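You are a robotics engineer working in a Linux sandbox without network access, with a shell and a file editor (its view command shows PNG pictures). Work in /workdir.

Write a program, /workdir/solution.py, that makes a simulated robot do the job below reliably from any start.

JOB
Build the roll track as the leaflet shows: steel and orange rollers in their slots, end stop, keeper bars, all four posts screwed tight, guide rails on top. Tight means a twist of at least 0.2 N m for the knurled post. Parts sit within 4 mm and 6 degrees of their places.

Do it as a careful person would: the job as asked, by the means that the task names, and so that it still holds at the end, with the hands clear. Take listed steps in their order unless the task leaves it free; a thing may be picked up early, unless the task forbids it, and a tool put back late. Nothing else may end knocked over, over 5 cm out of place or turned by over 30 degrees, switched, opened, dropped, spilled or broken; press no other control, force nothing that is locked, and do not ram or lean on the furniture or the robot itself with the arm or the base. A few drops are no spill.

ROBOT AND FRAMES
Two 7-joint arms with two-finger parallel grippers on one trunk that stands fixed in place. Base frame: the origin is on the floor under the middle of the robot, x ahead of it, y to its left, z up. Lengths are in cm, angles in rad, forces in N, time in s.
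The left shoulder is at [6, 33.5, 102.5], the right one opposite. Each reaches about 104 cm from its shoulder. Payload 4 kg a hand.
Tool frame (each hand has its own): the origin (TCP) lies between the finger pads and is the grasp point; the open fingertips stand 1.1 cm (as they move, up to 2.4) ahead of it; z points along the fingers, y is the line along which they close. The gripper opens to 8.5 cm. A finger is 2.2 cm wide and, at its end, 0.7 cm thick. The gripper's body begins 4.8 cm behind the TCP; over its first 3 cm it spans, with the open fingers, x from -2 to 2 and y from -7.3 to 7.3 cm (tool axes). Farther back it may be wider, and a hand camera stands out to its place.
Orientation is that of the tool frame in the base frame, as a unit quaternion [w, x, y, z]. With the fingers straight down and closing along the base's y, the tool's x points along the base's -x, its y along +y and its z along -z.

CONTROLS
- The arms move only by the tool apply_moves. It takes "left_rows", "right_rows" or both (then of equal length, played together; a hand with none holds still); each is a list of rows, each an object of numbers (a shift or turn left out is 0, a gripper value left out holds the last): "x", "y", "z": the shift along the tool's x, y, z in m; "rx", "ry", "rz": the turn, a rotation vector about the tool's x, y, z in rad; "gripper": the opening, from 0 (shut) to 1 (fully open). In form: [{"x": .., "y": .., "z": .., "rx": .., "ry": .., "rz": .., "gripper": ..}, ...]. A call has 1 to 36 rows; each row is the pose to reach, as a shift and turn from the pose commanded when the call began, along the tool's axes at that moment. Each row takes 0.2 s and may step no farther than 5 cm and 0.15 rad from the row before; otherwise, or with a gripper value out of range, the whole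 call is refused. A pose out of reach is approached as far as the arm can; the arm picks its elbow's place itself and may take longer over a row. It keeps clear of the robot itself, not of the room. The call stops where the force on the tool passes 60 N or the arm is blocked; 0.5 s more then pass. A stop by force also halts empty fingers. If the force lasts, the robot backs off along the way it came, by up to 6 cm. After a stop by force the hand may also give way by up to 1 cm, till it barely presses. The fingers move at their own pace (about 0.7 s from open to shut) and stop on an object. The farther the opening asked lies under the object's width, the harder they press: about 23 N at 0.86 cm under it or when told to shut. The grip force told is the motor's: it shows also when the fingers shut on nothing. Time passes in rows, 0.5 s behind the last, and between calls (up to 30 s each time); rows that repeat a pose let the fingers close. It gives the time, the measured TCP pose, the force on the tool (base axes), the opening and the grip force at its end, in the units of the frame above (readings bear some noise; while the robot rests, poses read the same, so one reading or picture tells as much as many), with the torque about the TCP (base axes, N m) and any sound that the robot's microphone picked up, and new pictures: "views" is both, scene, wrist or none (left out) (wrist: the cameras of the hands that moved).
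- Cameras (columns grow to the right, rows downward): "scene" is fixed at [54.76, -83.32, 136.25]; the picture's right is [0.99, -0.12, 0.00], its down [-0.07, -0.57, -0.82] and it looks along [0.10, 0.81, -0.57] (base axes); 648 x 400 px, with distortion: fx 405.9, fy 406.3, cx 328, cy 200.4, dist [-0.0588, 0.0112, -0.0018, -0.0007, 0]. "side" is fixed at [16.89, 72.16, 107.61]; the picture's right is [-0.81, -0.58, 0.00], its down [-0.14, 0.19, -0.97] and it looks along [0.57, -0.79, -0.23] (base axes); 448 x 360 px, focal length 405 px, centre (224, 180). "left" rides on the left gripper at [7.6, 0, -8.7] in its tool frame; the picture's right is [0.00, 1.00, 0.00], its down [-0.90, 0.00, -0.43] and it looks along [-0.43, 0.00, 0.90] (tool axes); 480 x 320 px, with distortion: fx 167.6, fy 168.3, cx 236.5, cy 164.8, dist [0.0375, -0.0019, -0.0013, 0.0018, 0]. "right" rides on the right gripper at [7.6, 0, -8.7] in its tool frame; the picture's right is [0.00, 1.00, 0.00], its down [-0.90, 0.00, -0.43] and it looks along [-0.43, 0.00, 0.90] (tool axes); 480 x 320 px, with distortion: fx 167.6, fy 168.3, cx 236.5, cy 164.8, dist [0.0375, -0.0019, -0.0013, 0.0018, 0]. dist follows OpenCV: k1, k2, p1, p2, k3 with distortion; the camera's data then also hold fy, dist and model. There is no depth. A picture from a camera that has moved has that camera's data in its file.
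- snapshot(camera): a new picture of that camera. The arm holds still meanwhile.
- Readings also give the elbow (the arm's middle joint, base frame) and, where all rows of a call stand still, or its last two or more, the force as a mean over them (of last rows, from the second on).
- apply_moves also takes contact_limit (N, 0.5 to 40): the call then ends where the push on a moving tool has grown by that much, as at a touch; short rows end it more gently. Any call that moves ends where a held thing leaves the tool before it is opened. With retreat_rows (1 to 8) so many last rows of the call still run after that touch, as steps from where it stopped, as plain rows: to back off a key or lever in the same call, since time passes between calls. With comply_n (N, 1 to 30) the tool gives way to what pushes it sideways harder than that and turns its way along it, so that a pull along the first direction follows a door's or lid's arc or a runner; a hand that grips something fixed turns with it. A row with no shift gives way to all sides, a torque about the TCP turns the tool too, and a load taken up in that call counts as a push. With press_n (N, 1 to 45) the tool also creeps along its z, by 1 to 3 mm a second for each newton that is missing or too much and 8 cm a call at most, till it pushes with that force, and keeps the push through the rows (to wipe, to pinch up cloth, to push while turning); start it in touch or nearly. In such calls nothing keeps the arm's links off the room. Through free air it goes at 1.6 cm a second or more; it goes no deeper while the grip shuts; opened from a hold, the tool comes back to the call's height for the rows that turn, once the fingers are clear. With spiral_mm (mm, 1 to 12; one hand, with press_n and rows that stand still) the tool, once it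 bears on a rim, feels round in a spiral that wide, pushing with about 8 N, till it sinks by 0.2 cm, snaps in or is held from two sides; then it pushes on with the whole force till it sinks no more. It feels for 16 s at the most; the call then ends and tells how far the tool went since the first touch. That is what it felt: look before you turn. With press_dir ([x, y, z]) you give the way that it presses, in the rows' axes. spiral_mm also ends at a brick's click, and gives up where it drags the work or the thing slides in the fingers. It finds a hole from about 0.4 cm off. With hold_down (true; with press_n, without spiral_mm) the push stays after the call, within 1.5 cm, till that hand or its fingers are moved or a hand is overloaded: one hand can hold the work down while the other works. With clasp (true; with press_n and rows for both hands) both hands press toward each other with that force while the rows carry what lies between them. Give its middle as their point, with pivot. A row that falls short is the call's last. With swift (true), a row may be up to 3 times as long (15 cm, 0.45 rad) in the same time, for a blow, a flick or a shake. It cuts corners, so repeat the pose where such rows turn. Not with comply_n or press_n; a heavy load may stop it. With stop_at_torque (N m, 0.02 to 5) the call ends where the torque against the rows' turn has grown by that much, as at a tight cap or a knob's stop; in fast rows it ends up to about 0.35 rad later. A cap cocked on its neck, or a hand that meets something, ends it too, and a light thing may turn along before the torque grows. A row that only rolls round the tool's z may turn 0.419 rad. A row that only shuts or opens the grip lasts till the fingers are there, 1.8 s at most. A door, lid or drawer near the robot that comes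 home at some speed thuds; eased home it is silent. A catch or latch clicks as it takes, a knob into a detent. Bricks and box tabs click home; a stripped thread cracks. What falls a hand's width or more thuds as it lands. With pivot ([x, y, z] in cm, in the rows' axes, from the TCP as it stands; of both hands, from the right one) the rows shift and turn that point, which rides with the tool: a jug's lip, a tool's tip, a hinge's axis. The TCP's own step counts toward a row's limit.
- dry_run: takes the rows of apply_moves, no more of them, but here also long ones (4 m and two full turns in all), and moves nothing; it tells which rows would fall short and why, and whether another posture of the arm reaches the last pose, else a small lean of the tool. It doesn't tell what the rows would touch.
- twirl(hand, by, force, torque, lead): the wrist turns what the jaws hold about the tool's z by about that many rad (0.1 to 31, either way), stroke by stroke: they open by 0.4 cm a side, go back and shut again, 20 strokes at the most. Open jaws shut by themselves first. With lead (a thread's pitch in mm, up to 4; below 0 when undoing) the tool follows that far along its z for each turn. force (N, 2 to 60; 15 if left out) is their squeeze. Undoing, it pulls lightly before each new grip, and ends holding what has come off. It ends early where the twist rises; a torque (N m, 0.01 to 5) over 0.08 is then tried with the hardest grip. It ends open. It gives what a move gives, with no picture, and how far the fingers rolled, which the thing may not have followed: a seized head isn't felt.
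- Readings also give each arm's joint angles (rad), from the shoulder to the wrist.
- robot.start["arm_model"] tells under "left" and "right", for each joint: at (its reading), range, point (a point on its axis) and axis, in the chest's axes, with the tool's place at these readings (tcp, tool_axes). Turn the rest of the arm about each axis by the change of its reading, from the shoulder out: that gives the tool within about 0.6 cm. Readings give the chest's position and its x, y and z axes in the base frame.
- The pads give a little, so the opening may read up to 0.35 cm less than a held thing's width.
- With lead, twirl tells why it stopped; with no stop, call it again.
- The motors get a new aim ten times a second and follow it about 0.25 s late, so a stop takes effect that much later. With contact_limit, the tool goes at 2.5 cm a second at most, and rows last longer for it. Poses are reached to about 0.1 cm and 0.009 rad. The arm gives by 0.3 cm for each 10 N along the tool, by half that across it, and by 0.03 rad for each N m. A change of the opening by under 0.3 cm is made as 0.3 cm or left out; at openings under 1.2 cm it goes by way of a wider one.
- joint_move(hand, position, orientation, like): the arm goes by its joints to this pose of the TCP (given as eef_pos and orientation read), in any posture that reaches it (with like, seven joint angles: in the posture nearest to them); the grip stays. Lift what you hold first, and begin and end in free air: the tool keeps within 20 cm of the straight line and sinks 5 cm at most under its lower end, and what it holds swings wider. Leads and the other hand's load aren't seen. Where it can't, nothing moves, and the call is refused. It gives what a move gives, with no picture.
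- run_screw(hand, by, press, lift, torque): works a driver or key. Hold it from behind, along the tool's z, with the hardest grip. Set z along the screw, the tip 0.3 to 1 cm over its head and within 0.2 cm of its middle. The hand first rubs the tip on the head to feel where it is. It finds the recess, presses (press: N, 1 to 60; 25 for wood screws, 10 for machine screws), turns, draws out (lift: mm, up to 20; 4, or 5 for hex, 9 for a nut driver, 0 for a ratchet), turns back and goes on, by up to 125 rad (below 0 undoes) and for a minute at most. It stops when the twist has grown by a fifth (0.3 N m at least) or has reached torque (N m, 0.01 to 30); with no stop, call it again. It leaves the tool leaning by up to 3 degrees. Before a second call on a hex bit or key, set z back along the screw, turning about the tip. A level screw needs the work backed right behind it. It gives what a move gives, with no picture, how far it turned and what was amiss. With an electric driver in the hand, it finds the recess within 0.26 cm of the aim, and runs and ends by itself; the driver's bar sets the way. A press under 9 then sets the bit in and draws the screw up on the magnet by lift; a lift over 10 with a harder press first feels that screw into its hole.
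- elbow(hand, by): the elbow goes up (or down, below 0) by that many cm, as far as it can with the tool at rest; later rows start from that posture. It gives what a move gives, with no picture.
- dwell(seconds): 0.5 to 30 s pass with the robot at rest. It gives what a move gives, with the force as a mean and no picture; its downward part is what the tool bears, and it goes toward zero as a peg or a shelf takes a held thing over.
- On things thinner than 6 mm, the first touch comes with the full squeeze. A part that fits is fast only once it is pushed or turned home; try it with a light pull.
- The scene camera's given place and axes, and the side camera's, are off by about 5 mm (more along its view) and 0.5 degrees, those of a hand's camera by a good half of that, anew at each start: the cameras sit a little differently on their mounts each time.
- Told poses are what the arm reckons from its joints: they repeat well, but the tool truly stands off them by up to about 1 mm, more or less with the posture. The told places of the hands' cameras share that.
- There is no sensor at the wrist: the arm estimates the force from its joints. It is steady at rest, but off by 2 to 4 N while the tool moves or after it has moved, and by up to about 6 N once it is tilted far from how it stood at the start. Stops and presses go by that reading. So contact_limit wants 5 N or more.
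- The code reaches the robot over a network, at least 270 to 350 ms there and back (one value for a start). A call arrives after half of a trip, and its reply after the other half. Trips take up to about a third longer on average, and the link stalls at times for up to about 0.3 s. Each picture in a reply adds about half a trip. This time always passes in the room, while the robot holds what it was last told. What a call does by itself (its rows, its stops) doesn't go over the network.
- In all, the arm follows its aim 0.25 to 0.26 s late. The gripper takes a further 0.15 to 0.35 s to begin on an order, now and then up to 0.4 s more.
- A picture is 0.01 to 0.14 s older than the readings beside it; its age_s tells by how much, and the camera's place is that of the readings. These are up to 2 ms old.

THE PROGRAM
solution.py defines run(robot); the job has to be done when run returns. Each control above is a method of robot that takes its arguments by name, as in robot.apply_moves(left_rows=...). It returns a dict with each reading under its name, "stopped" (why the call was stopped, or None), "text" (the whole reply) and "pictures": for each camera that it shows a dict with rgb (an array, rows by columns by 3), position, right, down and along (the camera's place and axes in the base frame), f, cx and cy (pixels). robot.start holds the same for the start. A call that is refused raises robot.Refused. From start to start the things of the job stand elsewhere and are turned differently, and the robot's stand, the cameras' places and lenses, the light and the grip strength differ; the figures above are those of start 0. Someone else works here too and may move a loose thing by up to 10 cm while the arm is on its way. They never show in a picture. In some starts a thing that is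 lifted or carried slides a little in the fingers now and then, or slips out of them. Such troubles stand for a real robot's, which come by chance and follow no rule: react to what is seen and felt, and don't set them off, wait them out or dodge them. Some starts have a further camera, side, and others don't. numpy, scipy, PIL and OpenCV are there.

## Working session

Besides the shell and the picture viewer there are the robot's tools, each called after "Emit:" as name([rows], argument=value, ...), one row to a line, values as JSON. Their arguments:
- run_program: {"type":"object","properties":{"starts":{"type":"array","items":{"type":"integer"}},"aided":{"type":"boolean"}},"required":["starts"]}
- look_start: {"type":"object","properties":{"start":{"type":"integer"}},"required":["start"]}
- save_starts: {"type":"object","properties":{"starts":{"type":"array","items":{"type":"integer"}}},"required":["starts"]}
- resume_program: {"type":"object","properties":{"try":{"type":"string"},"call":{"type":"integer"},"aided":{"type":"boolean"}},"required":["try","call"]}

Start 0 reads:
clock: 0.0
left_eef_pos: [44.38, 12.13, 105.77]
left_orientation: [0.0, 0.001, 1.0, -0.001]
left_ft_force: [0.0, 0.0, 0.0]
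left_ft_torque: [0.0, 0.0, 0.0]
left_width: 8.53
left_grasp_force: 0.0
left_joint angles: [-0.002, 0.4, -0.747, 1.431, 0.271, 1.415, 2.396]
left_elbow: [22.01, 33.69, 141.39]
right_eef_pos: [45.11, -30.23, 104.42]
right_orientation: [0.0, -0.002, 1.0, 0.0]
right_ft_force: [0.0, 0.0, 0.0]
right_ft_torque: [0.0, 0.0, 0.0]
right_width: 8.53
right_grasp_force: 0.1
right_joint angles: [-0.812, 0.653, -1.534, 1.595, 0.653, 1.529, 2.398]
right_elbow: [22.39, -51.9, 136.3]
chest position: [0.0, 0.01, 102.48]
chest axes: [[1.0, 0.0004, 0.0], [-0.0004, 1.0, 0.0], [0.0, 0.0, 1.0]]
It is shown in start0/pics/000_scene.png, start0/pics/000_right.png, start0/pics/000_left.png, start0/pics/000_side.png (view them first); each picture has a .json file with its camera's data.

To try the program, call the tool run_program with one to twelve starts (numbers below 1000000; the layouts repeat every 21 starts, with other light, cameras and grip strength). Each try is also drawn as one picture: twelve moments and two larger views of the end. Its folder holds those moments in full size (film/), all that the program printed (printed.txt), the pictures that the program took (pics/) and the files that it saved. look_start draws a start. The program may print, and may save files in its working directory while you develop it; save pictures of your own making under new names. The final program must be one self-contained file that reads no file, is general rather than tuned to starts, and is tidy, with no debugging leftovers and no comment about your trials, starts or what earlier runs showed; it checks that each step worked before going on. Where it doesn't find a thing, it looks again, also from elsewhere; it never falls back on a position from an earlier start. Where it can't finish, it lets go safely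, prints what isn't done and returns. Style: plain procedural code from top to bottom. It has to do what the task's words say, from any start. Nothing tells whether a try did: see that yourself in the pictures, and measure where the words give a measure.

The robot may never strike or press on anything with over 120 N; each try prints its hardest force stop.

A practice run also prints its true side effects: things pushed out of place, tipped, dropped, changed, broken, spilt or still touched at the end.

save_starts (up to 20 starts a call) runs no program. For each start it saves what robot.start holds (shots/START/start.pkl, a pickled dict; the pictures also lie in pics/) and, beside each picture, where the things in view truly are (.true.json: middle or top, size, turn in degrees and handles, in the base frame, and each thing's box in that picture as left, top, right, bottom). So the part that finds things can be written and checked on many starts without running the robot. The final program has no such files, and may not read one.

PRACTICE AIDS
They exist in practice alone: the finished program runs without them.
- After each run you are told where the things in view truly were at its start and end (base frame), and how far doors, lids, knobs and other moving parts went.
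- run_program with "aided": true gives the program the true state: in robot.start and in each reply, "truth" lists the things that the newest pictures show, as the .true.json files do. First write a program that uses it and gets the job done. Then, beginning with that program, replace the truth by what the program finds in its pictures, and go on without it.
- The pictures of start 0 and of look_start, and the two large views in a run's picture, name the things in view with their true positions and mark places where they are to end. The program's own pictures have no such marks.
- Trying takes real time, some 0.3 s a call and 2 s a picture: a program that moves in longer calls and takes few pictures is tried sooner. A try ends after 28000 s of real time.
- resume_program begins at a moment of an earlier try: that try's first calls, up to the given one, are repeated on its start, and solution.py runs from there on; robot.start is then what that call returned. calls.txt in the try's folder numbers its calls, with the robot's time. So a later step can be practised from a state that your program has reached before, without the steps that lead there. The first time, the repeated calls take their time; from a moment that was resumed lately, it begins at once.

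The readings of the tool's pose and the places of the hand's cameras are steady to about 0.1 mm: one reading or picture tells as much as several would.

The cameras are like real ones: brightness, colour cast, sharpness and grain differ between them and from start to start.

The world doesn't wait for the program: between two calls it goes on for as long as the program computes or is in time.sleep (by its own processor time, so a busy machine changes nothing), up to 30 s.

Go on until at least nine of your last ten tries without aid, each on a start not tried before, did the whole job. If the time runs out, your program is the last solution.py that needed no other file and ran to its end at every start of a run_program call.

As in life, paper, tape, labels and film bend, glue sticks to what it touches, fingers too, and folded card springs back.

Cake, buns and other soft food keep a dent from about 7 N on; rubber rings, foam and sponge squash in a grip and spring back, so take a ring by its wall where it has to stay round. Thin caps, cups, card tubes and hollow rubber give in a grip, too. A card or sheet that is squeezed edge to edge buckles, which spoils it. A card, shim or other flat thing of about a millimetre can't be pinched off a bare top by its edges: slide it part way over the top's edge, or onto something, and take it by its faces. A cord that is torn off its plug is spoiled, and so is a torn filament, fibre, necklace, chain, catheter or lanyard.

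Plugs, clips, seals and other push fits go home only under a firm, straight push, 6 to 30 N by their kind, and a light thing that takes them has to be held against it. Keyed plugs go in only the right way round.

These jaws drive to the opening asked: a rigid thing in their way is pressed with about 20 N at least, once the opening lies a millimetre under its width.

```bash
cd /workdir; ls -laR . | head -60; for f in start0/pics/*.json; do echo $f; cat $f; echo; done; nproc; free -g; python3 -c "import cv2, scipy, numpy, sys; print(cv2.__version__, scipy.__version__, numpy.__version__, sys.version)"
```

```text
.:
total 16
drwxr-xr-x  4 agent agent 4096 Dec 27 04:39 .
drwxr-xr-x 22 root  root  4096 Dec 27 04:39 ..
drwxr-xr-x  2 agent agent 4096 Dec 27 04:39 pics
drwxr-xr-x  3 agent agent 4096 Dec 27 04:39 start0

./pics:
total 8
drwxr-xr-x 2 agent agent 4096 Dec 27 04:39 .
drwxr-xr-x 4 agent agent 4096 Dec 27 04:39 ..

./start0:
total 12
drwxr-xr-x 3 agent agent 4096 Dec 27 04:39 .
drwxr-xr-x 4 agent agent 4096 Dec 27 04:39 ..
drwxr-xr-x 2 agent agent 4096 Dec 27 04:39 pics

./start0/pics:
total 1108
drwxr-xr-x 2 agent agent   4096 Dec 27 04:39 .
drwxr-xr-x 3 agent agent   4096 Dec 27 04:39 ..
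-rw-r--r-- 1 agent agent    274 Jan  1  1970 000_left.json
-rw-r--r-- 1 agent agent 214051 Jan  1  1970 000_left.png
-rw-r--r-- 1 agent agent    271 Jan  1  1970 000_right.json
-rw-r--r-- 1 agent agent 247438 Jan  1  1970 000_right.png
-rw-r--r-- 1 agent agent    276 Jan  1  1970 000_scene.json
-rw-r--r-- 1 agent agent 380498 Jan  1  1970 000_scene.png
-rw-r--r-- 1 agent agent    197 Jan  1  1970 000_side.json
-rw-r--r-- 1 agent agent 259284 Jan  1  1970 000_side.png
start0/pics/000_left.json
{"position": [36.67, 11.98, 114.42], "right": [0.0011, 1.0, -0.0023], "down": [0.9021, -0.0001, 0.4314], "along": [0.4314, -0.0026, -0.9021], "f": 167.6, "cx": 236.5, "cy": 164.8, "fy": 168.3, "dist": [0.0375, -0.0019, -0.0013, 0.0018, 0], "model": "radial", "age_s": 0.106}
start0/pics/000_right.json
{"position": [37.44, -30.18, 113.13], "right": [-0.0022, 1.0, -0.0011], "down": [0.9024, 0.0025, 0.4309], "along": [0.4308, 0.0, -0.9025], "f": 167.6, "cx": 236.5, "cy": 164.8, "fy": 168.3, "dist": [0.0375, -0.0019, -0.0013, 0.0018, 0], "model": "radial", "age_s": 0.106}
start0/pics/000_scene.json
{"position": [54.76, -83.32, 136.25], "right": [0.9926, -0.1218, 0.0], "down": [-0.0698, -0.569, -0.8194], "along": [0.0998, 0.8133, -0.5733], "f": 405.9, "cx": 328.0, "cy": 200.4, "fy": 406.3, "dist": [-0.0588, 0.0112, -0.0018, -0.0007, 0], "model": "radial", "age_s": 0.117}
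start0/pics/000_side.json
{"position": [16.89, 72.16, 107.61], "right": [-0.8128, -0.5825, 0.0], "down": [-0.1367, 0.1907, -0.9721], "along": [0.5662, -0.7902, -0.2346], "f": 404.6, "cx": 224.0, "cy": 180.0, "age_s": 0.116}
2
               total        used        free      shared  buff/cache   available
Mem:               3           0           3           0           0           3
Swap:              0           0           0
4.12.0 1.16.1 2.3.5 3.13.15 (main, Aug  5 2026, 12:25:43) [GCC 15.3.0]
```

View /workdir/start0/pics/000_scene.png

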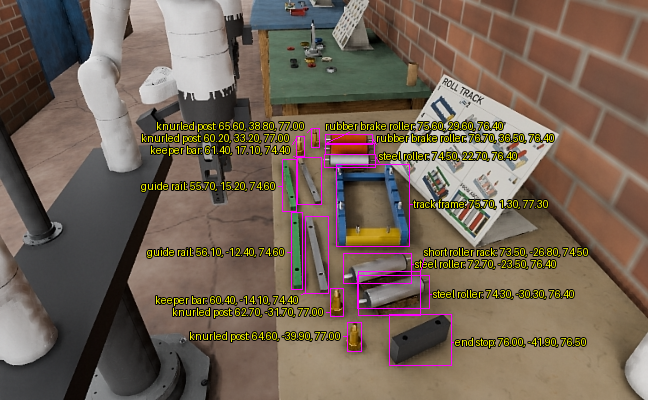

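View /workdir/start0/pics/000_right.png

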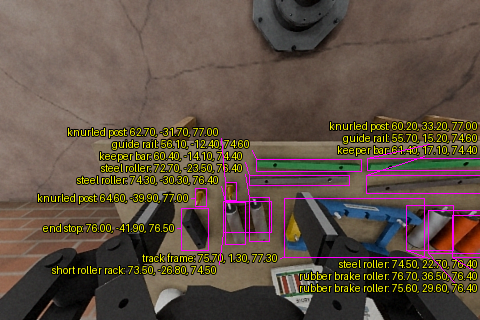

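View /workdir/start0/pics/000_left.png

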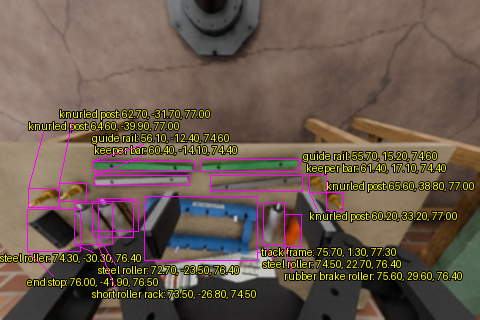

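View /workdir/start0/pics/000_side.png

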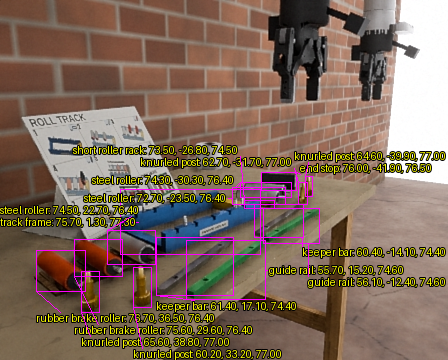

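Emit:
save_starts(starts=[0,1,2,3,4,5,6,7,8,9])

```text
shots/0: start.pkl, pics/000_scene.true.json, pics/000_right.true.json, pics/000_left.true.json, pics/000_side.true.json
shots/1: start.pkl, pics/000_scene.true.json, pics/000_right.true.json, pics/000_left.true.json, pics/000_side.true.json
shots/2: start.pkl, pics/000_scene.true.json, pics/000_right.true.json, pics/000_left.true.json, pics/000_side.true.json
shots/3: start.pkl, pics/000_scene.true.json, pics/000_right.true.json, pics/000_left.true.json, pics/000_side.true.json
shots/4: start.pkl, pics/000_scene.true.json, pics/000_right.true.json, pics/000_left.true.json, pics/000_side.true.json
shots/5: start.pkl, pics/000_scene.true.json, pics/000_right.true.json, pics/000_left.true.json, pics/000_side.true.json
shots/6: start.pkl, pics/000_scene.true.json, pics/000_right.true.json, pics/000_left.true.json, pics/000_side.true.json
shots/7: start.pkl, pics/000_scene.true.json, pics/000_right.true.json, pics/000_left.true.json, pics/000_side.true.json
shots/8: start.pkl, pics/000_scene.true.json, pics/000_right.true.json, pics/000_left.true.json, pics/000_side.true.json
shots/9: start.pkl, pics/000_scene.true.json, pics/000_right.true.json, pics/000_left.true.json, pics/000_side.true.json
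```

```bash
cd /workdir; ls -R shots/0; cat shots/0/pics/000_scene.true.json; echo; python3 -c "
import pickle
s=pickle.load(open('shots/0/start.pkl','rb'))
for k,v in s.items():
    if k=='pictures':
        for c,p in v.items(): print(c,{a:(b if a!='rgb' else b.shape) for a,b in p.items()})
    else: print(k,':',v)
"
```

```text
shots/0:
pics
start.pkl

shots/0/pics:
000_left.json
000_left.png
000_left.true.json
000_right.json
000_right.png
000_right.true.json
000_scene.json
000_scene.png
000_scene.true.json
000_side.json
000_side.png
000_side.true.json
{"time_s": 0.0, "things": [{"name": "track frame", "centre": [75.7, 1.3, 77.3], "size": [30.8, 15.8, 6.6], "yaw": -97.0, "tilt": 0, "foot_top_z": [74.0, 80.6], "box": [336, 164, 409, 246]}, {"name": "steel roller", "centre": [74.5, 22.7, 76.4], "size": [3.6, 3.6, 15.6], "yaw": -99.0, "tilt": 90, "foot_top_z": [74.4, 78.3], "box": [324, 154, 375, 167]}, {"name": "steel roller", "centre": [74.3, -30.3, 76.4], "size": [3.6, 3.6, 15.6], "yaw": -77.0, "tilt": 90, "foot_top_z": [74.4, 78.3], "box": [357, 275, 429, 308]}, {"name": "rubber brake roller", "centre": [76.7, 36.5, 76.4], "size": [3.6, 3.6, 15.6], "yaw": -99.0, "tilt": 90, "foot_top_z": [74.4, 78.3], "box": [325, 134, 372, 144]}, {"name": "steel roller", "centre": [72.7, -23.5, 76.4], "size": [3.6, 3.6, 15.6], "yaw": -77.0, "tilt": 90, "foot_top_z": [74.4, 78.3], "box": [343, 253, 411, 283]}, {"name": "rubber brake roller", "centre": [75.6, 29.6, 76.4], "size": [3.6, 3.6, 15.6], "yaw": -99.0, "tilt": 90, "foot_top_z": [74.4, 78.3], "box": [325, 143, 374, 154]}, {"name": "end stop", "centre": [76.0, -41.9, 76.5], "size": [2.2, 11.0, 5.0], "yaw": -71.0, "tilt": 0, "foot_top_z": [74.0, 79.0], "box": [389, 314, 451, 365]}, {"name": "keeper bar", "centre": [61.4, 17.1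, 74.4], "size": [25.2, 1.6, 0.9], "yaw": -82.0, "tilt": 0, "foot_top_z": [74.0, 74.9], "box": [297, 157, 321, 204]}, {"name": "guide rail", "centre": [55.7, 15.2, 74.6], "size": [25.2, 1.6, 1.2], "yaw": -87.0, "tilt": 0, "foot_top_z": [74.0, 75.2], "box": [282, 159, 296, 211]}, {"name": "keeper bar", "centre": [60.4, -14.1, 74.4], "size": [25.2, 1.6, 0.9], "yaw": -88.0, "tilt": 0, "foot_top_z": [74.0, 74.9], "box": [305, 216, 328, 293]}, {"name": "guide rail", "centre": [56.1, -12.4, 74.6], "size": [25.2, 1.6, 1.2], "yaw": -92.0, "tilt": 0, "foot_top_z": [74.0, 75.2], "box": [291, 212, 302, 289]}, {"name": "knurled post", "centre": [65.6, 38.8, 77.0], "size": [2.6, 2.6, 6.0], "yaw": -103.0, "tilt": 0, "foot_top_z": [74.0, 80.0], "box": [311, 128, 319, 147]}, {"name": "knurled post", "centre": [64.6, -39.9, 77.0], "size": [2.6, 2.6, 6.0], "yaw": -75.0, "tilt": 0, "foot_top_z": [74.0, 80.0], "box": [347, 322, 361, 351]}, {"name": "knurled post", "centre": [60.2, 33.2, 77.0], "size": [2.6, 2.6, 6.0], "yaw": -106.0, "tilt": 0, "foot_top_z": [74.0, 80.0], "box": [296, 136, 304, 156]}, {"name": "knurled post", "centre": [62.7, -31.7, 77.0], "size": [2.6, 2.6, 6.0], "yaw": -68.0, "tilt": 0, "foot_top_z": [74.0, 80.0], "box": [330, 288, 343, 316]}, {"name": "short roller rack", "centre": [73.5, -26.8, 74.5], "size": [12.6, 9.0, 1.0], "yaw": -77.0, "tilt": 0, "foot_top_z": [74.0, 75.0], "box": [358, 271, 420, 315]}]}
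stopped : None
text : clock: 0.0
left_eef_pos: [44.38, 12.13, 105.77]
left_orientation: [0.0, 0.001, 1.0, -0.001]
left_ft_force: [0.0, 0.0, 0.0]
left_ft_torque: [0.0, 0.0, 0.0]
left_width: 8.53
left_grasp_force: 0.0
left_joint angles: [-0.002, 0.4, -0.747, 1.431, 0.271, 1.415, 2.396]
left_elbow: [22.01, 33.69, 141.39]
right_eef_pos: [45.11, -30.23, 104.42]
right_orientation: [0.0, -0.002, 1.0, 0.0]
right_ft_force: [0.0, 0.0, 0.0]
right_ft_torque: [0.0, 0.0, 0.0]
right_width: 8.53
right_grasp_force: 0.1
right_joint angles: [-0.812, 0.653, -1.534, 1.595, 0.653, 1.529, 2.398]
right_elbow: [22.39, -51.9, 136.3]
chest position: [0.0, 0.01, 102.48]
chest axes: [[1.0, 0.0004, 0.0], [-0.0004, 1.0, 0.0], [0.0, 0.0, 1.0]]
clock : 0.0
left_eef_pos : [44.38, 12.13, 105.77]
left_orientation : [0.0, 0.001, 1.0, -0.001]
left_ft_force : [0.0, 0.0, 0.0]
left_ft_torque : [0.0, 0.0, 0.0]
left_width : 8.53
left_grasp_force : 0.0
left_joint angles : [-0.002, 0.4, -0.747, 1.431, 0.271, 1.415, 2.396]
left_elbow : [22.01, 33.69, 141.39]
right_eef_pos : [45.11, -30.23, 104.42]
right_orientation : [0.0, -0.002, 1.0, 0.0]
right_ft_force : [0.0, 0.0, 0.0]
right_ft_torque : [0.0, 0.0, 0.0]
right_width : 8.53
right_grasp_force : 0.1
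right_joint angles : [-0.812, 0.653, -1.534, 1.595, 0.653, 1.529, 2.398]
right_elbow : [22.39, -51.9, 136.3]
chest position : [0.0, 0.01, 102.48]
chest axes : [[1.0, 0.0004, 0.0], [-0.0004, 1.0, 0.0], [0.0, 0.0, 1.0]]
scene {'position': array([ 54.76, -83.32, 136.25]), 'right': array([ 0.9926, -0.1218,  0.    ]), 'down': array([-0.0698, -0.569 , -0.8194]), 'along': array([ 0.0998,  0.8133, -0.5733]), 'f': 405.9, 'cx': 328.0, 'cy': 200.4, 'fy': 406.3, 'dist': array([-0.0588,  0.0112, -0.0018, -0.0007,  0.    ]), 'model': 'radial', 'age_s': 0.117, 'rgb': (400, 648, 3)}
right {'position': array([ 37.44, -30.18, 113.13]), 'right': array([-0.0022,  1.    , -0.0011]), 'down': array([0.9024, 0.0025, 0.4309]), 'along': array([ 0.4308,  0.    , -0.9025]), 'f': 167.6, 'cx': 236.5, 'cy': 164.8, 'fy': 168.3, 'dist': array([ 0.0375, -0.0019, -0.0013,  0.0018,  0.    ]), 'model': 'radial', 'age_s': 0.106, 'rgb': (320, 480, 3)}
left {'position': array([ 36.67,  11.98, 114.42]), 'right': array([ 0.0011,  1.    , -0.0023]), 'down': array([ 9.021e-01, -1.000e-04,  4.314e-01]), 'along': array([ 0.4314, -0.0026, -0.9021]), 'f': 167.6, 'cx': 236.5, 'cy': 164.8, 'fy': 168.3, 'dist': array([ 0.0375, -0.0019, -0.0013,  0.0018,  0.    ]), 'model': 'radial', 'age_s': 0.106, 'rgb': (320, 480, 3)}
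side {'position': array([ 16.89,  72.16, 107.61]), 'right': array([-0.8128, -0.5825,  0.    ]), 'down': array([-0.1367,  0.1907, -0.9721]), 'along': array([ 0.5662, -0.7902, -0.2346]), 'f': 404.6, 'cx': 224.0, 'cy': 180.0, 'age_s': 0.116, 'rgb': (360, 448, 3)}
arm_model : {'left': {'at': [-0.00157, 0.40038, -0.74613, 1.43047, 0.27, 1.41476, 2.39651], 'range': [[-3.05433, 3.05433], [-2.19911, 2.19911], [-3.05433, 3.05433], [0.03491, 2.53073], [-3.05433, 3.05433], [-2.04204, 2.04204], [-3.05433, 3.05433]], 'point': [[6.0, 33.0, -12.84], [6.0, 33.54, 0.0], [14.2, 34.19, 19.37], [22.0, 33.73, 38.92], [36.71, 19.28, 35.87], [44.38, 12.16, 34.23], [44.37, 12.12, 17.48]], 'axis': [[0.0, 0.0, -1.0], [-0.0015, 1.0, 0.0], [0.3897, 0.0006, 0.9209], [0.624, 0.7353, -0.2645], [0.7252, -0.671, -0.1545], [0.6791, 0.7341, -0.001], [-0.0001, -0.0013, -1.0]], 'slides': [False, False, False, False, False, False, False], 'tcp': [44.37, 12.1, 3.28], 'tool_axes': [[-1.0, 0.0014, 0.0001], [0.0014, 1.0, -0.0013], [-0.0001, -0.0013, -1.0]]}, 'right': {'at': [-0.81175, 0.6524, -1.53449, 1.59575, 0.65206, 1.52943, 2.39861], 'range': [[-3.05433, 3.05433], [-2.19911, 2.19911], [-3.05433, 3.05433], [0.03491, 2.53073], [-3.05433, 3.05433], [-2.04204, 2.04204], [-3.05433, 3.05433]], 'point': [[6.0, -33.0, -12.84], [5.61, -33.37, 0.0], [13.94, -43.07, 16.72], [22.4, -51.96, 33.82], [37.37, -37.45, 33.34], [45.13, -30.26, 32.9], [45.11, -30.24, 16.15]], 'axis': [[0.0, 0.0, 1.0], [0.7255, 0.6882, 0.0], [-0.4178, 0.4404, -0.7946], [-0.5203, 0.601, 0.6067], [-0.7342, -0.6777, 0.0418], [-0.6782, 0.7348, 0.0005], [0.0006, -0.0001, 1.0]], 'slides': [False, False, False, False, False, False, False], 'tcp': [45.1, -30.24, 1.95], 'tool_axes': [[-1.0, -0.0023, 0.0006], [-0.0023, 1.0, 0.0001], [-0.0006, 0.0001, -1.0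]]}}
```

Emit:
save_starts(starts=[10,11,12,13,14,15,16,17,18,19,20])

```text
shots/10: start.pkl, pics/000_scene.true.json, pics/000_right.true.json, pics/000_left.true.json, pics/000_side.true.json
shots/11: start.pkl, pics/000_scene.true.json, pics/000_right.true.json, pics/000_left.true.json, pics/000_side.true.json
shots/12: start.pkl, pics/000_scene.true.json, pics/000_right.true.json, pics/000_left.true.json, pics/000_side.true.json
shots/13: start.pkl, pics/000_scene.true.json, pics/000_right.true.json, pics/000_left.true.json, pics/000_side.true.json
shots/14: start.pkl, pics/000_scene.true.json, pics/000_right.true.json, pics/000_left.true.json, pics/000_side.true.json
shots/15: start.pkl, pics/000_scene.true.json, pics/000_right.true.json, pics/000_left.true.json, pics/000_side.true.json
shots/16: start.pkl, pics/000_scene.true.json, pics/000_right.true.json, pics/000_left.true.json, pics/000_side.true.json
shots/17: start.pkl, pics/000_scene.true.json, pics/000_right.true.json, pics/000_left.true.json, pics/000_side.true.json
shots/18: start.pkl, pics/000_scene.true.json, pics/000_right.true.json, pics/000_left.true.json, pics/000_side.true.json
shots/19: start.pkl, pics/000_scene.true.json, pics/000_right.true.json, pics/000_left.true.json, pics/000_side.true.json
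shots/20: start.pkl, pics/000_scene.true.json, pics/000_right.true.json, pics/000_left.true.json, pics/000_side.true.json
```

```bash
cd /workdir; cat > tools_list.py <<'E'
import json,pickle,glob
for s in range(21):
    S=pickle.load(open(f'shots/{s}/start.pkl','rb'))
    T={}
    for f in glob.glob(f'shots/{s}/pics/*.true.json'):
        for t in json.load(open(f))['things']:
            T[(t['name'],tuple(t['centre']))]=t
    print('==',s,list(S['pictures']),S['left_eef_pos'],S['right_eef_pos'],S['pictures']['scene']['position'],S['chest position'])
    for k in sorted(T): 
        t=T[k]; print('  ',t['name'],t['centre'],t['yaw'],t['size'] if 'rack' in t['name'] or 'leaf' in t['name'] or s==0 else '', {a:b for a,b in t.items() if a not in('name','centre','yaw','size','tilt','foot_top_z','box')} or '')
E
python3 tools_list.py | head -150
python3 -c "
import cv2,numpy as np,pickle
ims=[pickle.load(open(f'shots/{s}/start.pkl','rb'))['pictures']['scene']['rgb'][:,:,::-1] for s in range(21)]
for k in range(0,21,6):
    g=ims[k:k+6]
    while len(g)<6:g.append(g[0]*0)
    cv2.imwrite(f'pics/m{k}.png',np.vstack([np.hstack(g[i:i+2]) for i in (0,2,4)]))
"
```

```text
== 0 ['scene', 'right', 'left', 'side'] [44.38, 12.13, 105.77] [45.11, -30.23, 104.42] [ 54.76 -83.32 136.25] [0.0, 0.01, 102.48]
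   end stop [76.0, -41.9, 76.5] -71.0 [2.2, 11.0, 5.0] 
   guide rail [55.7, 15.2, 74.6] -87.0 [25.2, 1.6, 1.2] 
   guide rail [56.1, -12.4, 74.6] -92.0 [25.2, 1.6, 1.2] 
   keeper bar [60.4, -14.1, 74.4] -88.0 [25.2, 1.6, 0.9] 
   keeper bar [61.4, 17.1, 74.4] -82.0 [25.2, 1.6, 0.9] 
   knurled post [60.2, 33.2, 77.0] -106.0 [2.6, 2.6, 6.0] 
   knurled post [62.7, -31.7, 77.0] -68.0 [2.6, 2.6, 6.0] 
   knurled post [64.6, -39.9, 77.0] -75.0 [2.6, 2.6, 6.0] 
   knurled post [65.6, 38.8, 77.0] -103.0 [2.6, 2.6, 6.0] 
   rubber brake roller [75.6, 29.6, 76.4] -99.0 [3.6, 3.6, 15.6] 
   rubber brake roller [76.7, 36.5, 76.4] -99.0 [3.6, 3.6, 15.6] 
   short roller rack [73.5, -26.8, 74.5] -77.0 [12.6, 9.0, 1.0] 
   steel roller [72.7, -23.5, 76.4] -77.0 [3.6, 3.6, 15.6] 
   steel roller [74.3, -30.3, 76.4] -77.0 [3.6, 3.6, 15.6] 
   steel roller [74.5, 22.7, 76.4] -99.0 [3.6, 3.6, 15.6] 
   track frame [75.7, 1.3, 77.3] -97.0 [30.8, 15.8, 6.6] 
== 1 ['scene', 'right', 'left', 'side'] [51.11, 18.48, 104.45] [45.06, -30.45, 109.45] [ 53.66  76.58 146.35] [-0.01, -0.0, 102.5]
   end stop [76.1, -40.2, 76.5] -64.0  
   guide rail [54.9, -16.4, 74.6] -92.0  
   guide rail [56.8, 14.1, 74.6] -84.0  
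   keeper bar [61.4, 13.7, 74.4] -90.0  
   keeper bar [61.5, -14.7, 74.4] -96.0  
   knurled post [55.9, 32.2, 77.0] -72.0  
   knurled post [61.5, -31.7, 77.0] -69.0  
   knurled post [62.9, 34.9, 77.0] -67.0  
   knurled post [64.0, -38.7, 77.0] -74.0  
   long roller rack [76.4, 33.9, 74.5] -99.0 [19.6, 9.0, 1.0] 
   rubber brake roller [76.4, 33.8, 76.4] -99.0  
   rubber brake roller [77.5, 40.7, 76.4] -99.0  
   steel roller [75.3, 26.9, 76.4] -99.0  
   steel roller [77.1, -23.1, 76.4] -90.0  
   steel roller [77.2, -30.1, 76.4] -90.0  
   track frame [76.4, -1.2, 77.3] -81.0 [30.8, 15.8, 6.6] 
== 2 ['scene', 'right', 'left', 'side'] [43.18, 15.8, 106.36] [45.29, -30.1, 106.86] [ 54.81  66.23 151.65] [0.0, 0.01, 102.5]
   end stop [73.4, -36.7, 76.5] -100.0  
   guide rail [54.1, -11.7, 74.6] -88.0  
   guide rail [55.3, 17.8, 74.6] -83.0  
   keeper bar [61.0, 15.1, 74.4] -86.0  
   keeper bar [62.0, -15.1, 74.4] -98.0  
   knurled post [57.3, -36.0, 77.0] -105.0  
   knurled post [64.1, 35.7, 77.0] -92.0  
   knurled post [64.3, -36.5, 77.0] -59.0  
   knurled post [66.0, 22.1, 77.0] -89.0  
   rubber brake roller [76.9, 29.1, 76.4] -92.0  
   rubber brake roller [77.1, 36.1, 76.4] -92.0  
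   steel roller [76.3, -28.8, 76.4] -99.0  
   steel roller [76.7, 22.1, 76.4] -92.0  
   steel roller [77.4, -21.9, 76.4] -99.0  
   track frame [76.3, -0.2, 77.3] -82.0 [30.8, 15.8, 6.6] 
== 3 ['scene', 'right', 'left', 'side'] [44.3, 12.26, 104.13] [48.13, -25.27, 99.45] [ 31.92  92.78 165.36] [0.01, -0.01, 102.47]
   end stop [66.4, -40.0, 76.5] -117.0  
   guide rail [54.2, 13.0, 74.6] -93.0  
   guide rail [56.4, -14.2, 74.6] -93.0  
   keeper bar [61.0, -14.5, 74.4] -90.0  
   keeper bar [61.2, 12.7, 74.4] -96.0  
   knurled post [55.3, 30.7, 77.0] -108.0  
   knurled post [59.9, 33.4, 77.0] -77.0  
   knurled post [64.8, -30.6, 77.0] -115.0  
   knurled post [65.6, -23.5, 77.0] -92.0  
   rubber brake roller [74.0, 28.3, 76.4] -98.0  
   rubber brake roller [75.0, 35.2, 76.4] -98.0  
   short roller rack [77.0, -26.4, 74.5] -92.0 [12.6, 9.0, 1.0] 
   steel roller [73.1, 21.4, 76.4] -98.0  
   steel roller [76.9, -30.0, 76.4] -92.0  
   steel roller [77.0, -23.0, 76.4] -92.0  
   track frame [78.2, 0.1, 77.3] -89.0 [30.8, 15.8, 6.6] 
== 4 ['scene', 'right', 'left', 'side'] [45.02, 9.33, 102.73] [48.15, -25.21, 102.93] [ 52.74  70.24 154.1 ] [0.01, 0.0, 102.48]
   end stop [86.8, -39.6, 76.5] -121.0  
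   guide rail [55.7, -14.8, 74.6] -90.0  
   guide rail [56.7, 13.2, 74.6] -85.0  
   keeper bar [60.6, -16.2, 74.4] -91.0  
   keeper bar [61.0, 14.5, 74.4] -90.0  
   knurled post [57.6, 33.2, 77.0] -70.0  
   knurled post [58.2, -32.4, 77.0] -123.0  
   knurled post [62.8, 36.7, 77.0] -91.0  
   knurled post [63.2, -37.7, 77.0] -94.0  
   rubber brake roller [75.6, 28.9, 76.4] -99.0  
   rubber brake roller [76.7, 35.8, 76.4] -99.0  
   short roller rack [76.6, -25.4, 74.5] -78.0 [12.6, 9.0, 1.0] 
   steel roller [74.5, 22.0, 76.4] -99.0  
   steel roller [75.9, -22.1, 76.4] -78.0  
   steel roller [77.4, -28.9, 76.4] -78.0  
   track frame [71.9, -0.2, 77.3] -91.0 [30.8, 15.8, 6.6] 
== 5 ['scene', 'right', 'left', 'side'] [50.61, 19.71, 102.07] [46.17, -28.69, 102.05] [ 53.96  95.19 170.68] [-0.0, 0.01, 102.49]
   end stop [66.1, -39.8, 76.5] -83.0  
   guide rail [55.7, -16.0, 74.6] -86.0  
   guide rail [57.4, 17.3, 74.6] -90.0  
   keeper bar [60.5, -14.6, 74.4] -93.0  
   keeper bar [61.0, 14.5, 74.4] -90.0  
   knurled post [55.8, 34.4, 77.0] -97.0  
   knurled post [62.0, -32.7, 77.0] -58.0  
   knurled post [63.6, 31.1, 77.0] -112.0  
   knurled post [66.2, -26.2, 77.0] -108.0  
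   long roller rack [74.6, 29.4, 74.5] -93.0 [19.6, 9.0, 1.0] 
   rubber brake roller [74.6, 29.3, 76.4] -93.0  
   rubber brake roller [74.9, 36.3, 76.4] -93.0  
   steel roller [74.3, 22.3, 76.4] -93.0  
   steel roller [79.6, -29.8, 76.4] -98.0  
   steel roller [80.5, -22.9, 76.4] -98.0  
   track frame [72.3, -0.2, 77.3] -93.0 [30.8, 15.8, 6.6] 
== 6 ['scene', 'right', 'left', 'side'] [52.56, 13.75, 102.53] [45.73, -29.28, 108.43] [ 59.57  73.18 143.42] [-0.0, -0.01, 102.48]
   end stop [68.5, -38.9, 76.5] -82.0  
   guide rail [54.1, -11.9, 74.6] -90.0  
   guide rail [55.5, 15.7, 74.6] -85.0  
   keeper bar [60.2, -16.1, 74.4] -87.0  
   keeper bar [60.7, 14.5, 74.4] -91.0  
   knurled post [55.0, -33.5, 77.0] -72.0  
   knurled post [60.4, -32.6, 77.0] -92.0  
   knurled post [61.3, 30.5, 77.0] -99.0  
   knurled post [64.2, 37.0, 77.0] -109.0  
   long roller rack [75.9, 29.3, 74.5] -88.0 [19.6, 9.0, 1.0] 
   rubber brake roller [75.7, 36.2, 76.4] -88.0  
   rubber brake roller [75.9, 29.2, 76.4] -88.0  
   steel roller [76.0, 22.2, 76.4] -88.0  
   steel roller [77.1, -30.9, 76.4] -100.0  
   steel roller [78.4, -24.0, 76.4] -100.0  
   track frame [74.6, 0.2, 77.3] -77.0 [30.8, 15.8, 6.6] 
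== 7 ['scene', 'right', 'left', 'side'] [51.32, 17.87, 104.2] [41.57, -19.81, 107.29] [ 56.71  58.69 162.39] [0.01, 0.03, 102.49]
   end stop [76.6, -39.2, 76.5] -72.0  
   guide rail [54.4, 14.0, 74.6] -86.0  
   guide rail [54.6, -16.8, 74.6] -91.0  
   keeper bar [60.3, -15.4, 74.4] -92.0  
   keeper bar [60.7, 14.3, 74.4] -88.0  
   knurled post [57.3, -34.1, 77.0] -112.0  
   knurled post [57.9, 38.0, 77.0] -121.0  
   knurled post [62.1, -31.9, 77.0] -74.0  
   knurled post [66.1, 30.3, 77.0] -60.0  
   long roller rack [78.1, 31.8, 74.5] -85.0 [19.6, 9.0, 1.0] 
   rubber brake roller [77.5, 38.6, 76.4] -85.0  
   rubber brake roller [78.1, 31.6, 76.4] -85.0  
   steel roller [74.2, -29.1, 76.4] -93.0  
   steel roller [74.6, -22.1, 76.4] -93.0  
   steel roller [78.8, 24.7, 76.4] -85.0  
   track frame [75.8, -1.0, 77.3] -82.0 [30.8, 15.8, 6.6] 
== 8 ['scene', 'right', 'left', 'side'] [33.6, 54.1, 106.67] [48.01, -25.51, 105.76] [ 11.42  89.55 188.82] [-0.01, -0.01, 102.48]
   end stop [75.9, -36.3, 76.5] -111.0  
   guide rail [54.0, 14.9, 74.6] -91.0  
   guide rail [54.2, -14.3, 74.6] -88.0  
   keeper bar [59.7, -12.1, 74.4] -91.0  
   keeper bar [60.6, 15.7, 74.4] -88.0  
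   knurled post [54.9, 35.0, 77.0] -76.0  
   knurled post [58.2, -35.1, 77.0] -71.0  
   knurled post [63.4, 32.1, 77.0] -104.0  
   knurled post [66.2, -35.5, 77.0] -94.0  
   rubber brake roller [75.9, 31.1, 76.4] -110.0  
   rubber brake roller [78.3, 37.7, 76.4] -110.0  
   short roller rack [72.2, -23.3, 74.5] -95.0 [12.6, 9.0, 1.0] 
   steel roller [71.9, -26.9, 76.4] -95.0  
   steel roller [72.5, -20.0, 76.4] -95.0  Traceback (most recent call last):
  File "/workdir/tools_list.py", line 10, in <module>
    t=T[k]; print('  ',t['name'],t['centre'],t['yaw'],t['size'] if 'rack' in t['name'] or 'leaf' in t['name'] or s==0 else '', {a:b for a,b in t.items() if a not in('name','centre','yaw','size','tilt','foot_top_z','box')} or '')
            ~~~~~^^^^^^^^^^^^^^^^^^^^^^^^^^^^^^^^^^^^^^^^^^^^^^^^^^^^^^^^^^^^^^^^^^^^^^^^^^^^^^^^^^^^^^^^^^^^^^^^^^^^^^^^^^^^^^^^^^^^^^^^^^^^^^^^^^^^^^^^^^^^^^^^^^^^^^^^^^^^^^^^^^^^^^^^^^^^^^^^^^^^^^^^^^^^^^^^^^^^^^^^^^^^^^^^^^^
BrokenPipeError: [Errno 32] Broken pipe
```

View /workdir/pics/m0.png

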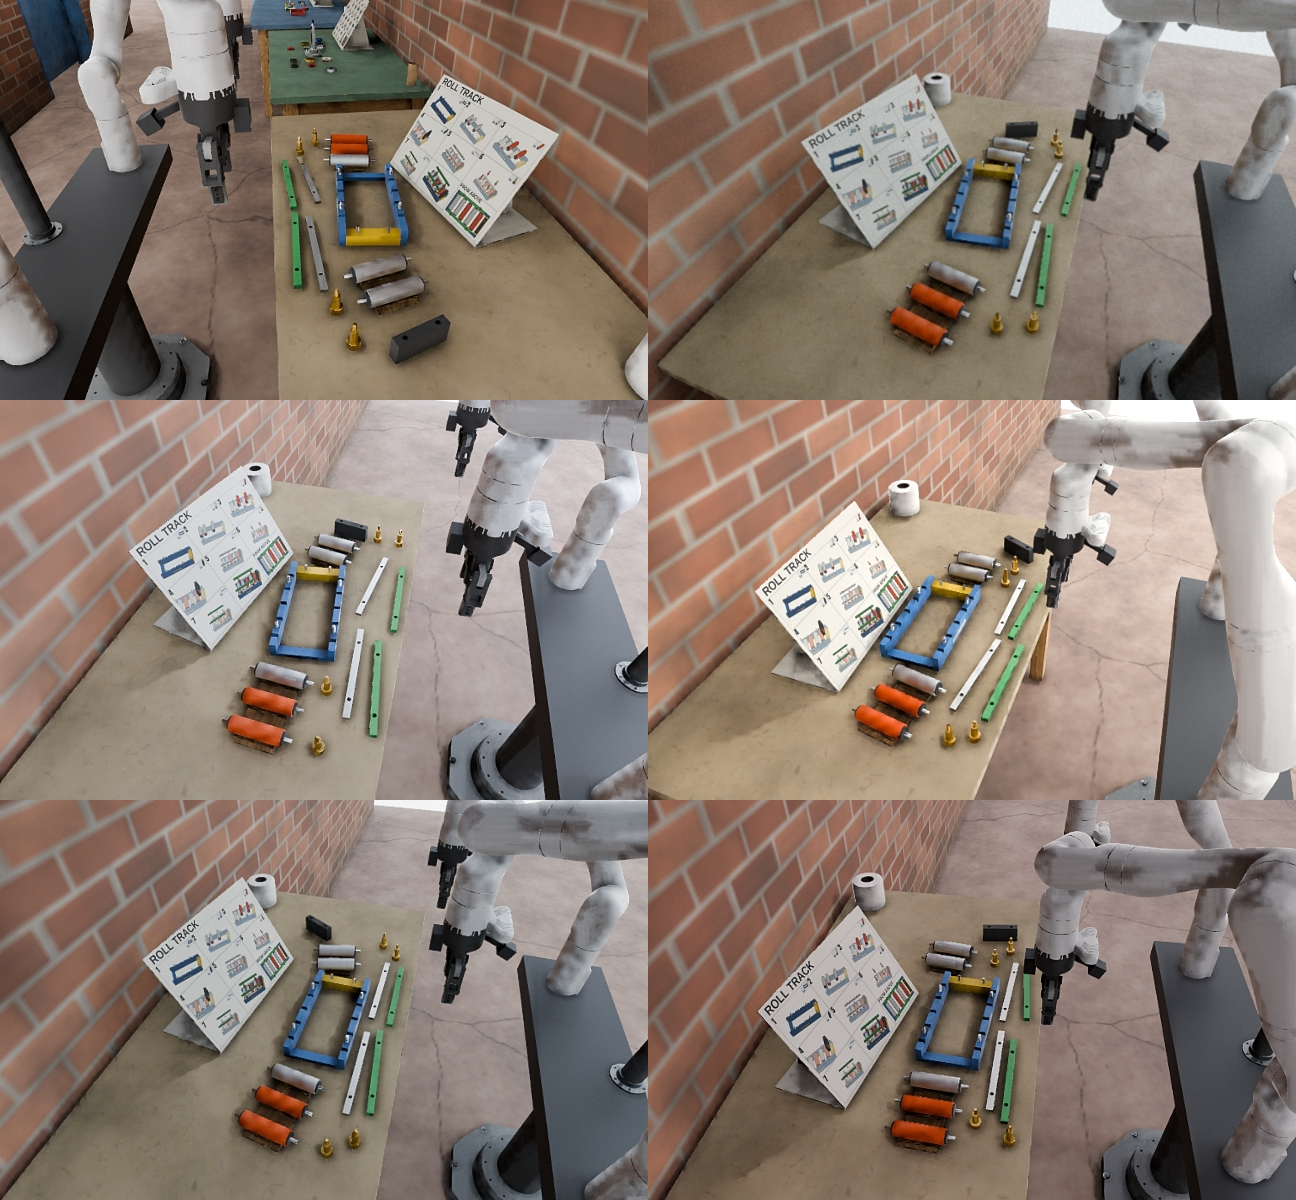

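```bash
cd /workdir; python3 tools_list.py | tail -n +150
```

```text
   steel roller [72.5, -20.0, 76.4] -95.0  
   steel roller [73.6, 24.5, 76.4] -110.0  
   track frame [73.3, 1.1, 77.3] -95.0 [30.8, 15.8, 6.6] 
== 9 ['scene', 'right', 'left', 'side'] [44.77, 10.49, 108.14] [49.14, -23.19, 100.68] [ 37.84  57.73 154.47] [-0.01, 0.0, 102.46]
   end stop [72.0, -40.3, 76.5] -87.0  
   guide rail [55.0, -15.9, 74.6] -93.0  
   guide rail [56.2, 17.5, 74.6] -87.0  
   keeper bar [61.5, 12.3, 74.4] -92.0  
   keeper bar [63.3, -15.3, 74.4] -89.0  
   knurled post [56.7, -33.5, 77.0] -90.0  
   knurled post [57.4, 36.1, 77.0] -79.0  
   knurled post [61.4, -36.6, 77.0] -100.0  
   knurled post [62.4, 30.6, 77.0] -94.0  
   rubber brake roller [76.3, 30.8, 76.4] -94.0  
   rubber brake roller [76.8, 37.8, 76.4] -94.0  
   short roller rack [75.7, -27.5, 74.5] -84.0 [12.6, 9.0, 1.0] 
   steel roller [75.4, -24.2, 76.4] -84.0  
   steel roller [75.8, 23.8, 76.4] -94.0  
   steel roller [76.1, -31.2, 76.4] -84.0  
   track frame [77.8, 0.0, 77.3] -80.0 [30.8, 15.8, 6.6] 
== 10 ['scene', 'right', 'left', 'side'] [44.82, 10.35, 108.11] [45.57, -29.63, 102.78] [ 43.14  63.31 152.08] [-0.01, 0.0, 102.48]
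   end stop [70.6, -39.8, 76.5] -80.0  
   guide rail [54.4, -18.8, 74.6] -92.0  
   guide rail [55.2, 14.5, 74.6] -93.0  
   keeper bar [60.8, -9.7, 74.4] -89.0  
   keeper bar [61.5, 17.1, 74.4] -96.0  
   knurled post [55.9, 31.5, 77.0] -80.0  
   knurled post [57.4, -35.1, 77.0] -54.0  
   knurled post [60.6, 36.9, 77.0] -61.0  
   knurled post [65.0, -33.0, 77.0] -102.0  
   rubber brake roller [75.4, 30.0, 76.4] -108.0  
   rubber brake roller [77.6, 36.6, 76.4] -108.0  
   short roller rack [78.5, -27.3, 74.5] -96.0 [12.6, 9.0, 1.0] 
   steel roller [73.2, 23.3, 76.4] -108.0  
   steel roller [78.1, -31.0, 76.4] -96.0  
   steel roller [78.8, -24.0, 76.4] -96.0  
   track frame [76.7, -0.1, 77.3] -94.0 [30.8, 15.8, 6.6] 
== 11 ['scene', 'right', 'left', 'side'] [44.21, 12.85, 104.87] [54.23, -31.49, 99.92] [ 66.81  74.16 148.44] [0.01, 0.02, 102.47]
   end stop [75.6, -41.6, 76.5] -85.0  
   guide rail [54.8, 13.3, 74.6] -95.0  
   guide rail [57.2, -16.1, 74.6] -91.0  
   keeper bar [61.0, -14.5, 74.4] -90.0  
   keeper bar [61.0, 14.5, 74.4] -90.0  
   knurled post [56.7, -33.6, 77.0] -124.0  
   knurled post [58.2, 35.9, 77.0] -111.0  
   knurled post [64.8, -23.9, 77.0] -90.0  
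   knurled post [66.5, 32.4, 77.0] -95.0  
   rubber brake roller [78.1, 30.0, 76.4] -96.0  
   rubber brake roller [78.8, 36.9, 76.4] -96.0  
   short roller rack [76.9, -27.8, 74.5] -95.0 [12.6, 9.0, 1.0] 
   steel roller [76.6, -31.4, 76.4] -95.0  
   steel roller [77.2, -24.4, 76.4] -95.0  
   steel roller [77.4, 23.0, 76.4] -96.0  
   track frame [72.6, -2.3, 77.3] -93.0 [30.8, 15.8, 6.6] 
== 12 ['scene', 'right', 'left', 'side'] [52.05, 15.48, 101.5] [41.64, -19.42, 108.5] [ 42.34 -66.83 146.89] [-0.01, 0.01, 102.49]
   end stop [67.6, -37.6, 76.5] -78.0  
   guide rail [53.9, -13.1, 74.6] -88.0  
   guide rail [56.3, 14.5, 74.6] -90.0  
   keeper bar [60.4, -13.4, 74.4] -93.0  
   keeper bar [61.2, 13.9, 74.4] -95.0  
   knurled post [57.1, -33.4, 77.0] -94.0  
   knurled post [57.4, 32.8, 77.0] -75.0  
   knurled post [61.6, -31.3, 77.0] -91.0  
   knurled post [62.6, 36.0, 77.0] -107.0  
   long roller rack [75.9, 26.7, 74.5] -94.0 [19.6, 9.0, 1.0] 
   rubber brake roller [75.9, 26.6, 76.4] -94.0  
   rubber brake roller [76.4, 33.6, 76.4] -94.0  
   steel roller [74.0, -30.9, 76.4] -94.0  
   steel roller [74.4, -23.9, 76.4] -94.0  
   steel roller [75.4, 19.6, 76.4] -94.0  
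   track frame [78.9, -0.9, 77.3] -90.0 [30.8, 15.8, 6.6] 
== 13 ['scene', 'right', 'left', 'side'] [44.66, 11.07, 106.58] [45.51, -29.72, 104.37] [ 40.31  64.07 155.08] [-0.02, 0.0, 102.5]
   end stop [68.3, -39.9, 76.5] -103.0  
   guide rail [54.6, 13.6, 74.6] -88.0  
   guide rail [57.1, -14.2, 74.6] -101.0  
   keeper bar [59.9, 12.9, 74.4] -90.0  
   keeper bar [63.1, -14.0, 74.4] -89.0  
   knurled post [58.5, -37.7, 77.0] -99.0  
   knurled post [60.2, -32.7, 77.0] -101.0  
   knurled post [64.7, 22.1, 77.0] -91.0  
   knurled post [65.9, 34.6, 77.0] -96.0  
   rubber brake roller [77.5, 33.7, 76.4] -92.0  
   rubber brake roller [77.7, 40.7, 76.4] -92.0  
   short roller rack [76.3, -24.9, 74.5] -97.0 [12.6, 9.0, 1.0] 
   steel roller [75.8, -28.5, 76.4] -97.0  
   steel roller [76.7, -21.6, 76.4] -97.0  
   steel roller [77.2, 26.7, 76.4] -92.0  
   track frame [75.7, 0.7, 77.3] -96.0 [30.8, 15.8, 6.6] 
== 14 ['scene', 'right', 'left', 'side'] [43.74, 14.27, 109.1] [53.43, -35.02, 101.76] [ 30.54  69.67 142.13] [-0.01, -0.02, 102.48]
   end stop [75.4, -36.6, 76.5] -85.0  
   guide rail [55.9, -17.3, 74.6] -95.0  
   guide rail [56.6, 15.6, 74.6] -91.0  
   keeper bar [60.5, 15.1, 74.4] -89.0  
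   keeper bar [61.6, -17.8, 74.4] -91.0  
   knurled post [55.6, -35.6, 77.0] -112.0  
   knurled post [57.9, 36.7, 77.0] -81.0  
   knurled post [62.8, -35.9, 77.0] -56.0  
   knurled post [65.8, 19.5, 77.0] -106.0  
   rubber brake roller [75.0, 36.5, 76.4] -75.0  
   rubber brake roller [76.7, 29.7, 76.4] -75.0  
   short roller rack [75.4, -25.2, 74.5] -101.0 [12.6, 9.0, 1.0] 
   steel roller [74.7, -28.7, 76.4] -101.0  
   steel roller [76.0, -21.9, 76.4] -101.0  
   steel roller [78.5, 22.9, 76.4] -75.0  
   track frame [74.1, 0.0, 77.3] -97.0 [30.8, 15.8, 6.6] 
== 15 ['scene', 'right', 'left', 'side'] [50.66, 19.56, 99.15] [47.72, -26.06, 107.94] [ 80.33  52.98 167.7 ] [-0.0, 0.0, 102.48]
   end stop [75.9, -41.5, 76.5] -59.0  
   guide rail [54.9, -13.5, 74.6] -95.0  
   guide rail [56.2, 14.9, 74.6] -91.0  
   keeper bar [59.9, 16.4, 74.4] -91.0  
   keeper bar [60.1, -13.0, 74.4] -90.0  
   knurled post [55.1, 35.2, 77.0] -104.0  
   knurled post [59.0, -31.8, 77.0] -90.0  
   knurled post [64.4, 34.6, 77.0] -60.0  
   knurled post [66.5, -30.5, 77.0] -92.0  
   long roller rack [76.2, 31.6, 74.5] -104.0 [19.6, 9.0, 1.0] 
   rubber brake roller [76.1, 31.4, 76.4] -104.0  
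   rubber brake roller [77.8, 38.2, 76.4] -104.0  
   steel roller [74.4, 24.6, 76.4] -104.0  
   steel roller [75.9, -21.9, 76.4] -77.0  
   steel roller [77.5, -28.7, 76.4] -77.0  
   track frame [71.6, 2.2, 77.3] -89.0 [30.8, 15.8, 6.6] 
== 16 ['scene', 'right', 'left', 'side'] [44.29, 12.61, 104.04] [46.58, -27.96, 104.17] [ 39.34  99.42 170.98] [0.0, 0.01, 102.47]
   end stop [63.7, -39.4, 76.5] -64.0  
   guide rail [56.2, -14.5, 74.6] -89.0  
   guide rail [56.4, 14.0, 74.6] -82.0  
   keeper bar [61.2, -13.9, 74.4] -90.0  
   keeper bar [62.6, 13.5, 74.4] -91.0  
   knurled post [57.2, 35.0, 77.0] -100.0  
   knurled post [57.7, -31.9, 77.0] -93.0  
   knurled post [58.0, 30.3, 77.0] -89.0  
   knurled post [64.7, -31.0, 77.0] -61.0  
   rubber brake roller [75.0, 32.7, 76.4] -100.0  
   rubber brake roller [76.2, 39.6, 76.4] -100.0  
   short roller rack [74.6, -25.5, 74.5] -66.0 [12.6, 9.0, 1.0] 
   steel roller [73.3, -22.4, 76.4] -66.0  
   steel roller [73.7, 25.8, 76.4] -100.0  
   steel roller [76.1, -28.8, 76.4] -66.0  
   track frame [78.0, 2.3, 77.3] -94.0 [30.8, 15.8, 6.6] 
== 17 ['scene', 'right', 'left', 'side'] [44.16, 60.85, 106.33] [51.65, -35.61, 102.06] [ 46.29  77.9  166.07] [-0.01, 0.0, 102.48]
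   end stop [70.8, -41.6, 76.5] -104.0  
   guide rail [53.8, -17.6, 74.6] -91.0  
   guide rail [54.9, 14.3, 74.6] -87.0  
   keeper bar [60.5, -14.4, 74.4] -94.0  
   keeper bar [61.4, 15.8, 74.4] -91.0  
   knurled post [57.0, -35.0, 77.0] -76.0  
   knurled post [61.7, 31.4, 77.0] -91.0  
   knurled post [63.2, 38.9, 77.0] -117.0  
   knurled post [64.6, -32.7, 77.0] -88.0  
   rubber brake roller [74.4, 31.1, 76.4] -103.0  
   rubber brake roller [75.9, 37.9, 76.4] -103.0  
   short roller rack [77.2, -25.8, 74.5] -76.0 [12.6, 9.0, 1.0] 
   steel roller [72.8, 24.3, 76.4] -103.0  
   steel roller [76.4, -22.6, 76.4] -76.0  
   steel roller [78.1, -29.4, 76.4] -76.0  
   track frame [75.9, 0.9, 77.3] -76.0 [30.8, 15.8, 6.6] 
== 18 ['scene', 'right', 'left', 'side'] [44.82, 10.24, 104.55] [47.11, -27.18, 108.33] [ 32.83 101.45 157.  ] [0.0, -0.01, 102.48]
   end stop [62.4, -40.8, 76.5] -126.0  
   guide rail [55.1, -15.3, 74.6] -94.0  
   guide rail [55.7, 13.4, 74.6] -89.0  
   keeper bar [60.3, -13.3, 74.4] -88.0  
   keeper bar [60.6, 14.6, 74.4] -89.0  
   knurled post [54.1, -32.0, 77.0] -85.0  
   knurled post [56.3, 31.3, 77.0] -67.0  
   knurled post [63.1, 33.5, 77.0] -100.0  
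   knurled post [63.7, -30.5, 77.0] -81.0  
   rubber brake roller [75.5, 28.7, 76.4] -126.0  
   rubber brake roller [79.6, 34.4, 76.4] -126.0  
   steel roller [71.4, 23.0, 76.4] -126.0  
   steel roller [77.0, -23.1, 76.4] -81.0  
   steel roller [78.2, -30.0, 76.4] -81.0  
   track frame [73.0, -0.9, 77.3] -92.0 [30.8, 15.8, 6.6] 
== 19 ['scene', 'right', 'left', 'side'] [52.06, 15.63, 102.88] [45.58, -29.59, 103.79] [ 56.94  58.52 157.52] [0.0, 0.01, 102.5]
   end stop [70.5, -40.9, 76.5] -124.0  
   guide rail [55.7, -15.2, 74.6] -92.0  
   guide rail [55.8, 12.4, 74.6] -88.0  
   keeper bar [60.3, 15.8, 74.4] -93.0  
   keeper bar [60.6, -11.8, 74.4] -94.0  
   knurled post [57.0, 33.8, 77.0] -119.0  
   knurled post [58.3, -34.0, 77.0] -81.0  
   knurled post [65.2, 32.6, 77.0] -72.0  
   knurled post [66.6, -21.3, 77.0] -100.0  
   long roller rack [77.3, 28.2, 74.5] -101.0 [19.6, 9.0, 1.0] 
   rubber brake roller [77.2, 28.0, 76.4] -101.0  
   rubber brake roller [78.6, 34.9, 76.4] -101.0  
   steel roller [75.9, 21.2, 76.4] -101.0  
   steel roller [78.3, -23.7, 76.4] -83.0  
   steel roller [79.1, -30.7, 76.4] -83.0  
   track frame [72.6, -0.7, 77.3] -88.0 [30.8, 15.8, 6.6] 
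== 20 ['scene', 'right', 'left', 'side'] [51.35, 17.79, 100.31] [48.26, -25.06, 102.72] [ 72.93 -80.2  144.65] [-0.01, 0.01, 102.47]
   end stop [71.2, -38.4, 76.5] -98.0  
   guide rail [55.1, 12.2, 74.6] -90.0  
   guide rail [55.7, -14.9, 74.6] -90.0  
   keeper bar [60.1, 16.1, 74.4] -93.0  
   keeper bar [60.7, -13.9, 74.4] -85.0  
   knurled post [55.6, 34.8, 77.0] -71.0  
   knurled post [55.9, -31.9, 77.0] -81.0  
   knurled post [62.2, -33.2, 77.0] -113.0  
   knurled post [63.0, 37.0, 77.0] -106.0  
   long roller rack [76.5, 31.8, 74.5] -105.0 [19.6, 9.0, 1.0] 
   rubber brake roller [76.4, 31.6, 76.4] -105.0  
   rubber brake roller [78.3, 38.4, 76.4] -105.0  
   steel roller [74.6, 24.9, 76.4] -105.0  
   steel roller [76.4, -24.6, 76.4] -84.0  
   steel roller [77.1, -31.6, 76.4] -84.0  
   track frame [75.1, 0.9, 77.3] -79.0 [30.8, 15.8, 6.6] 
```

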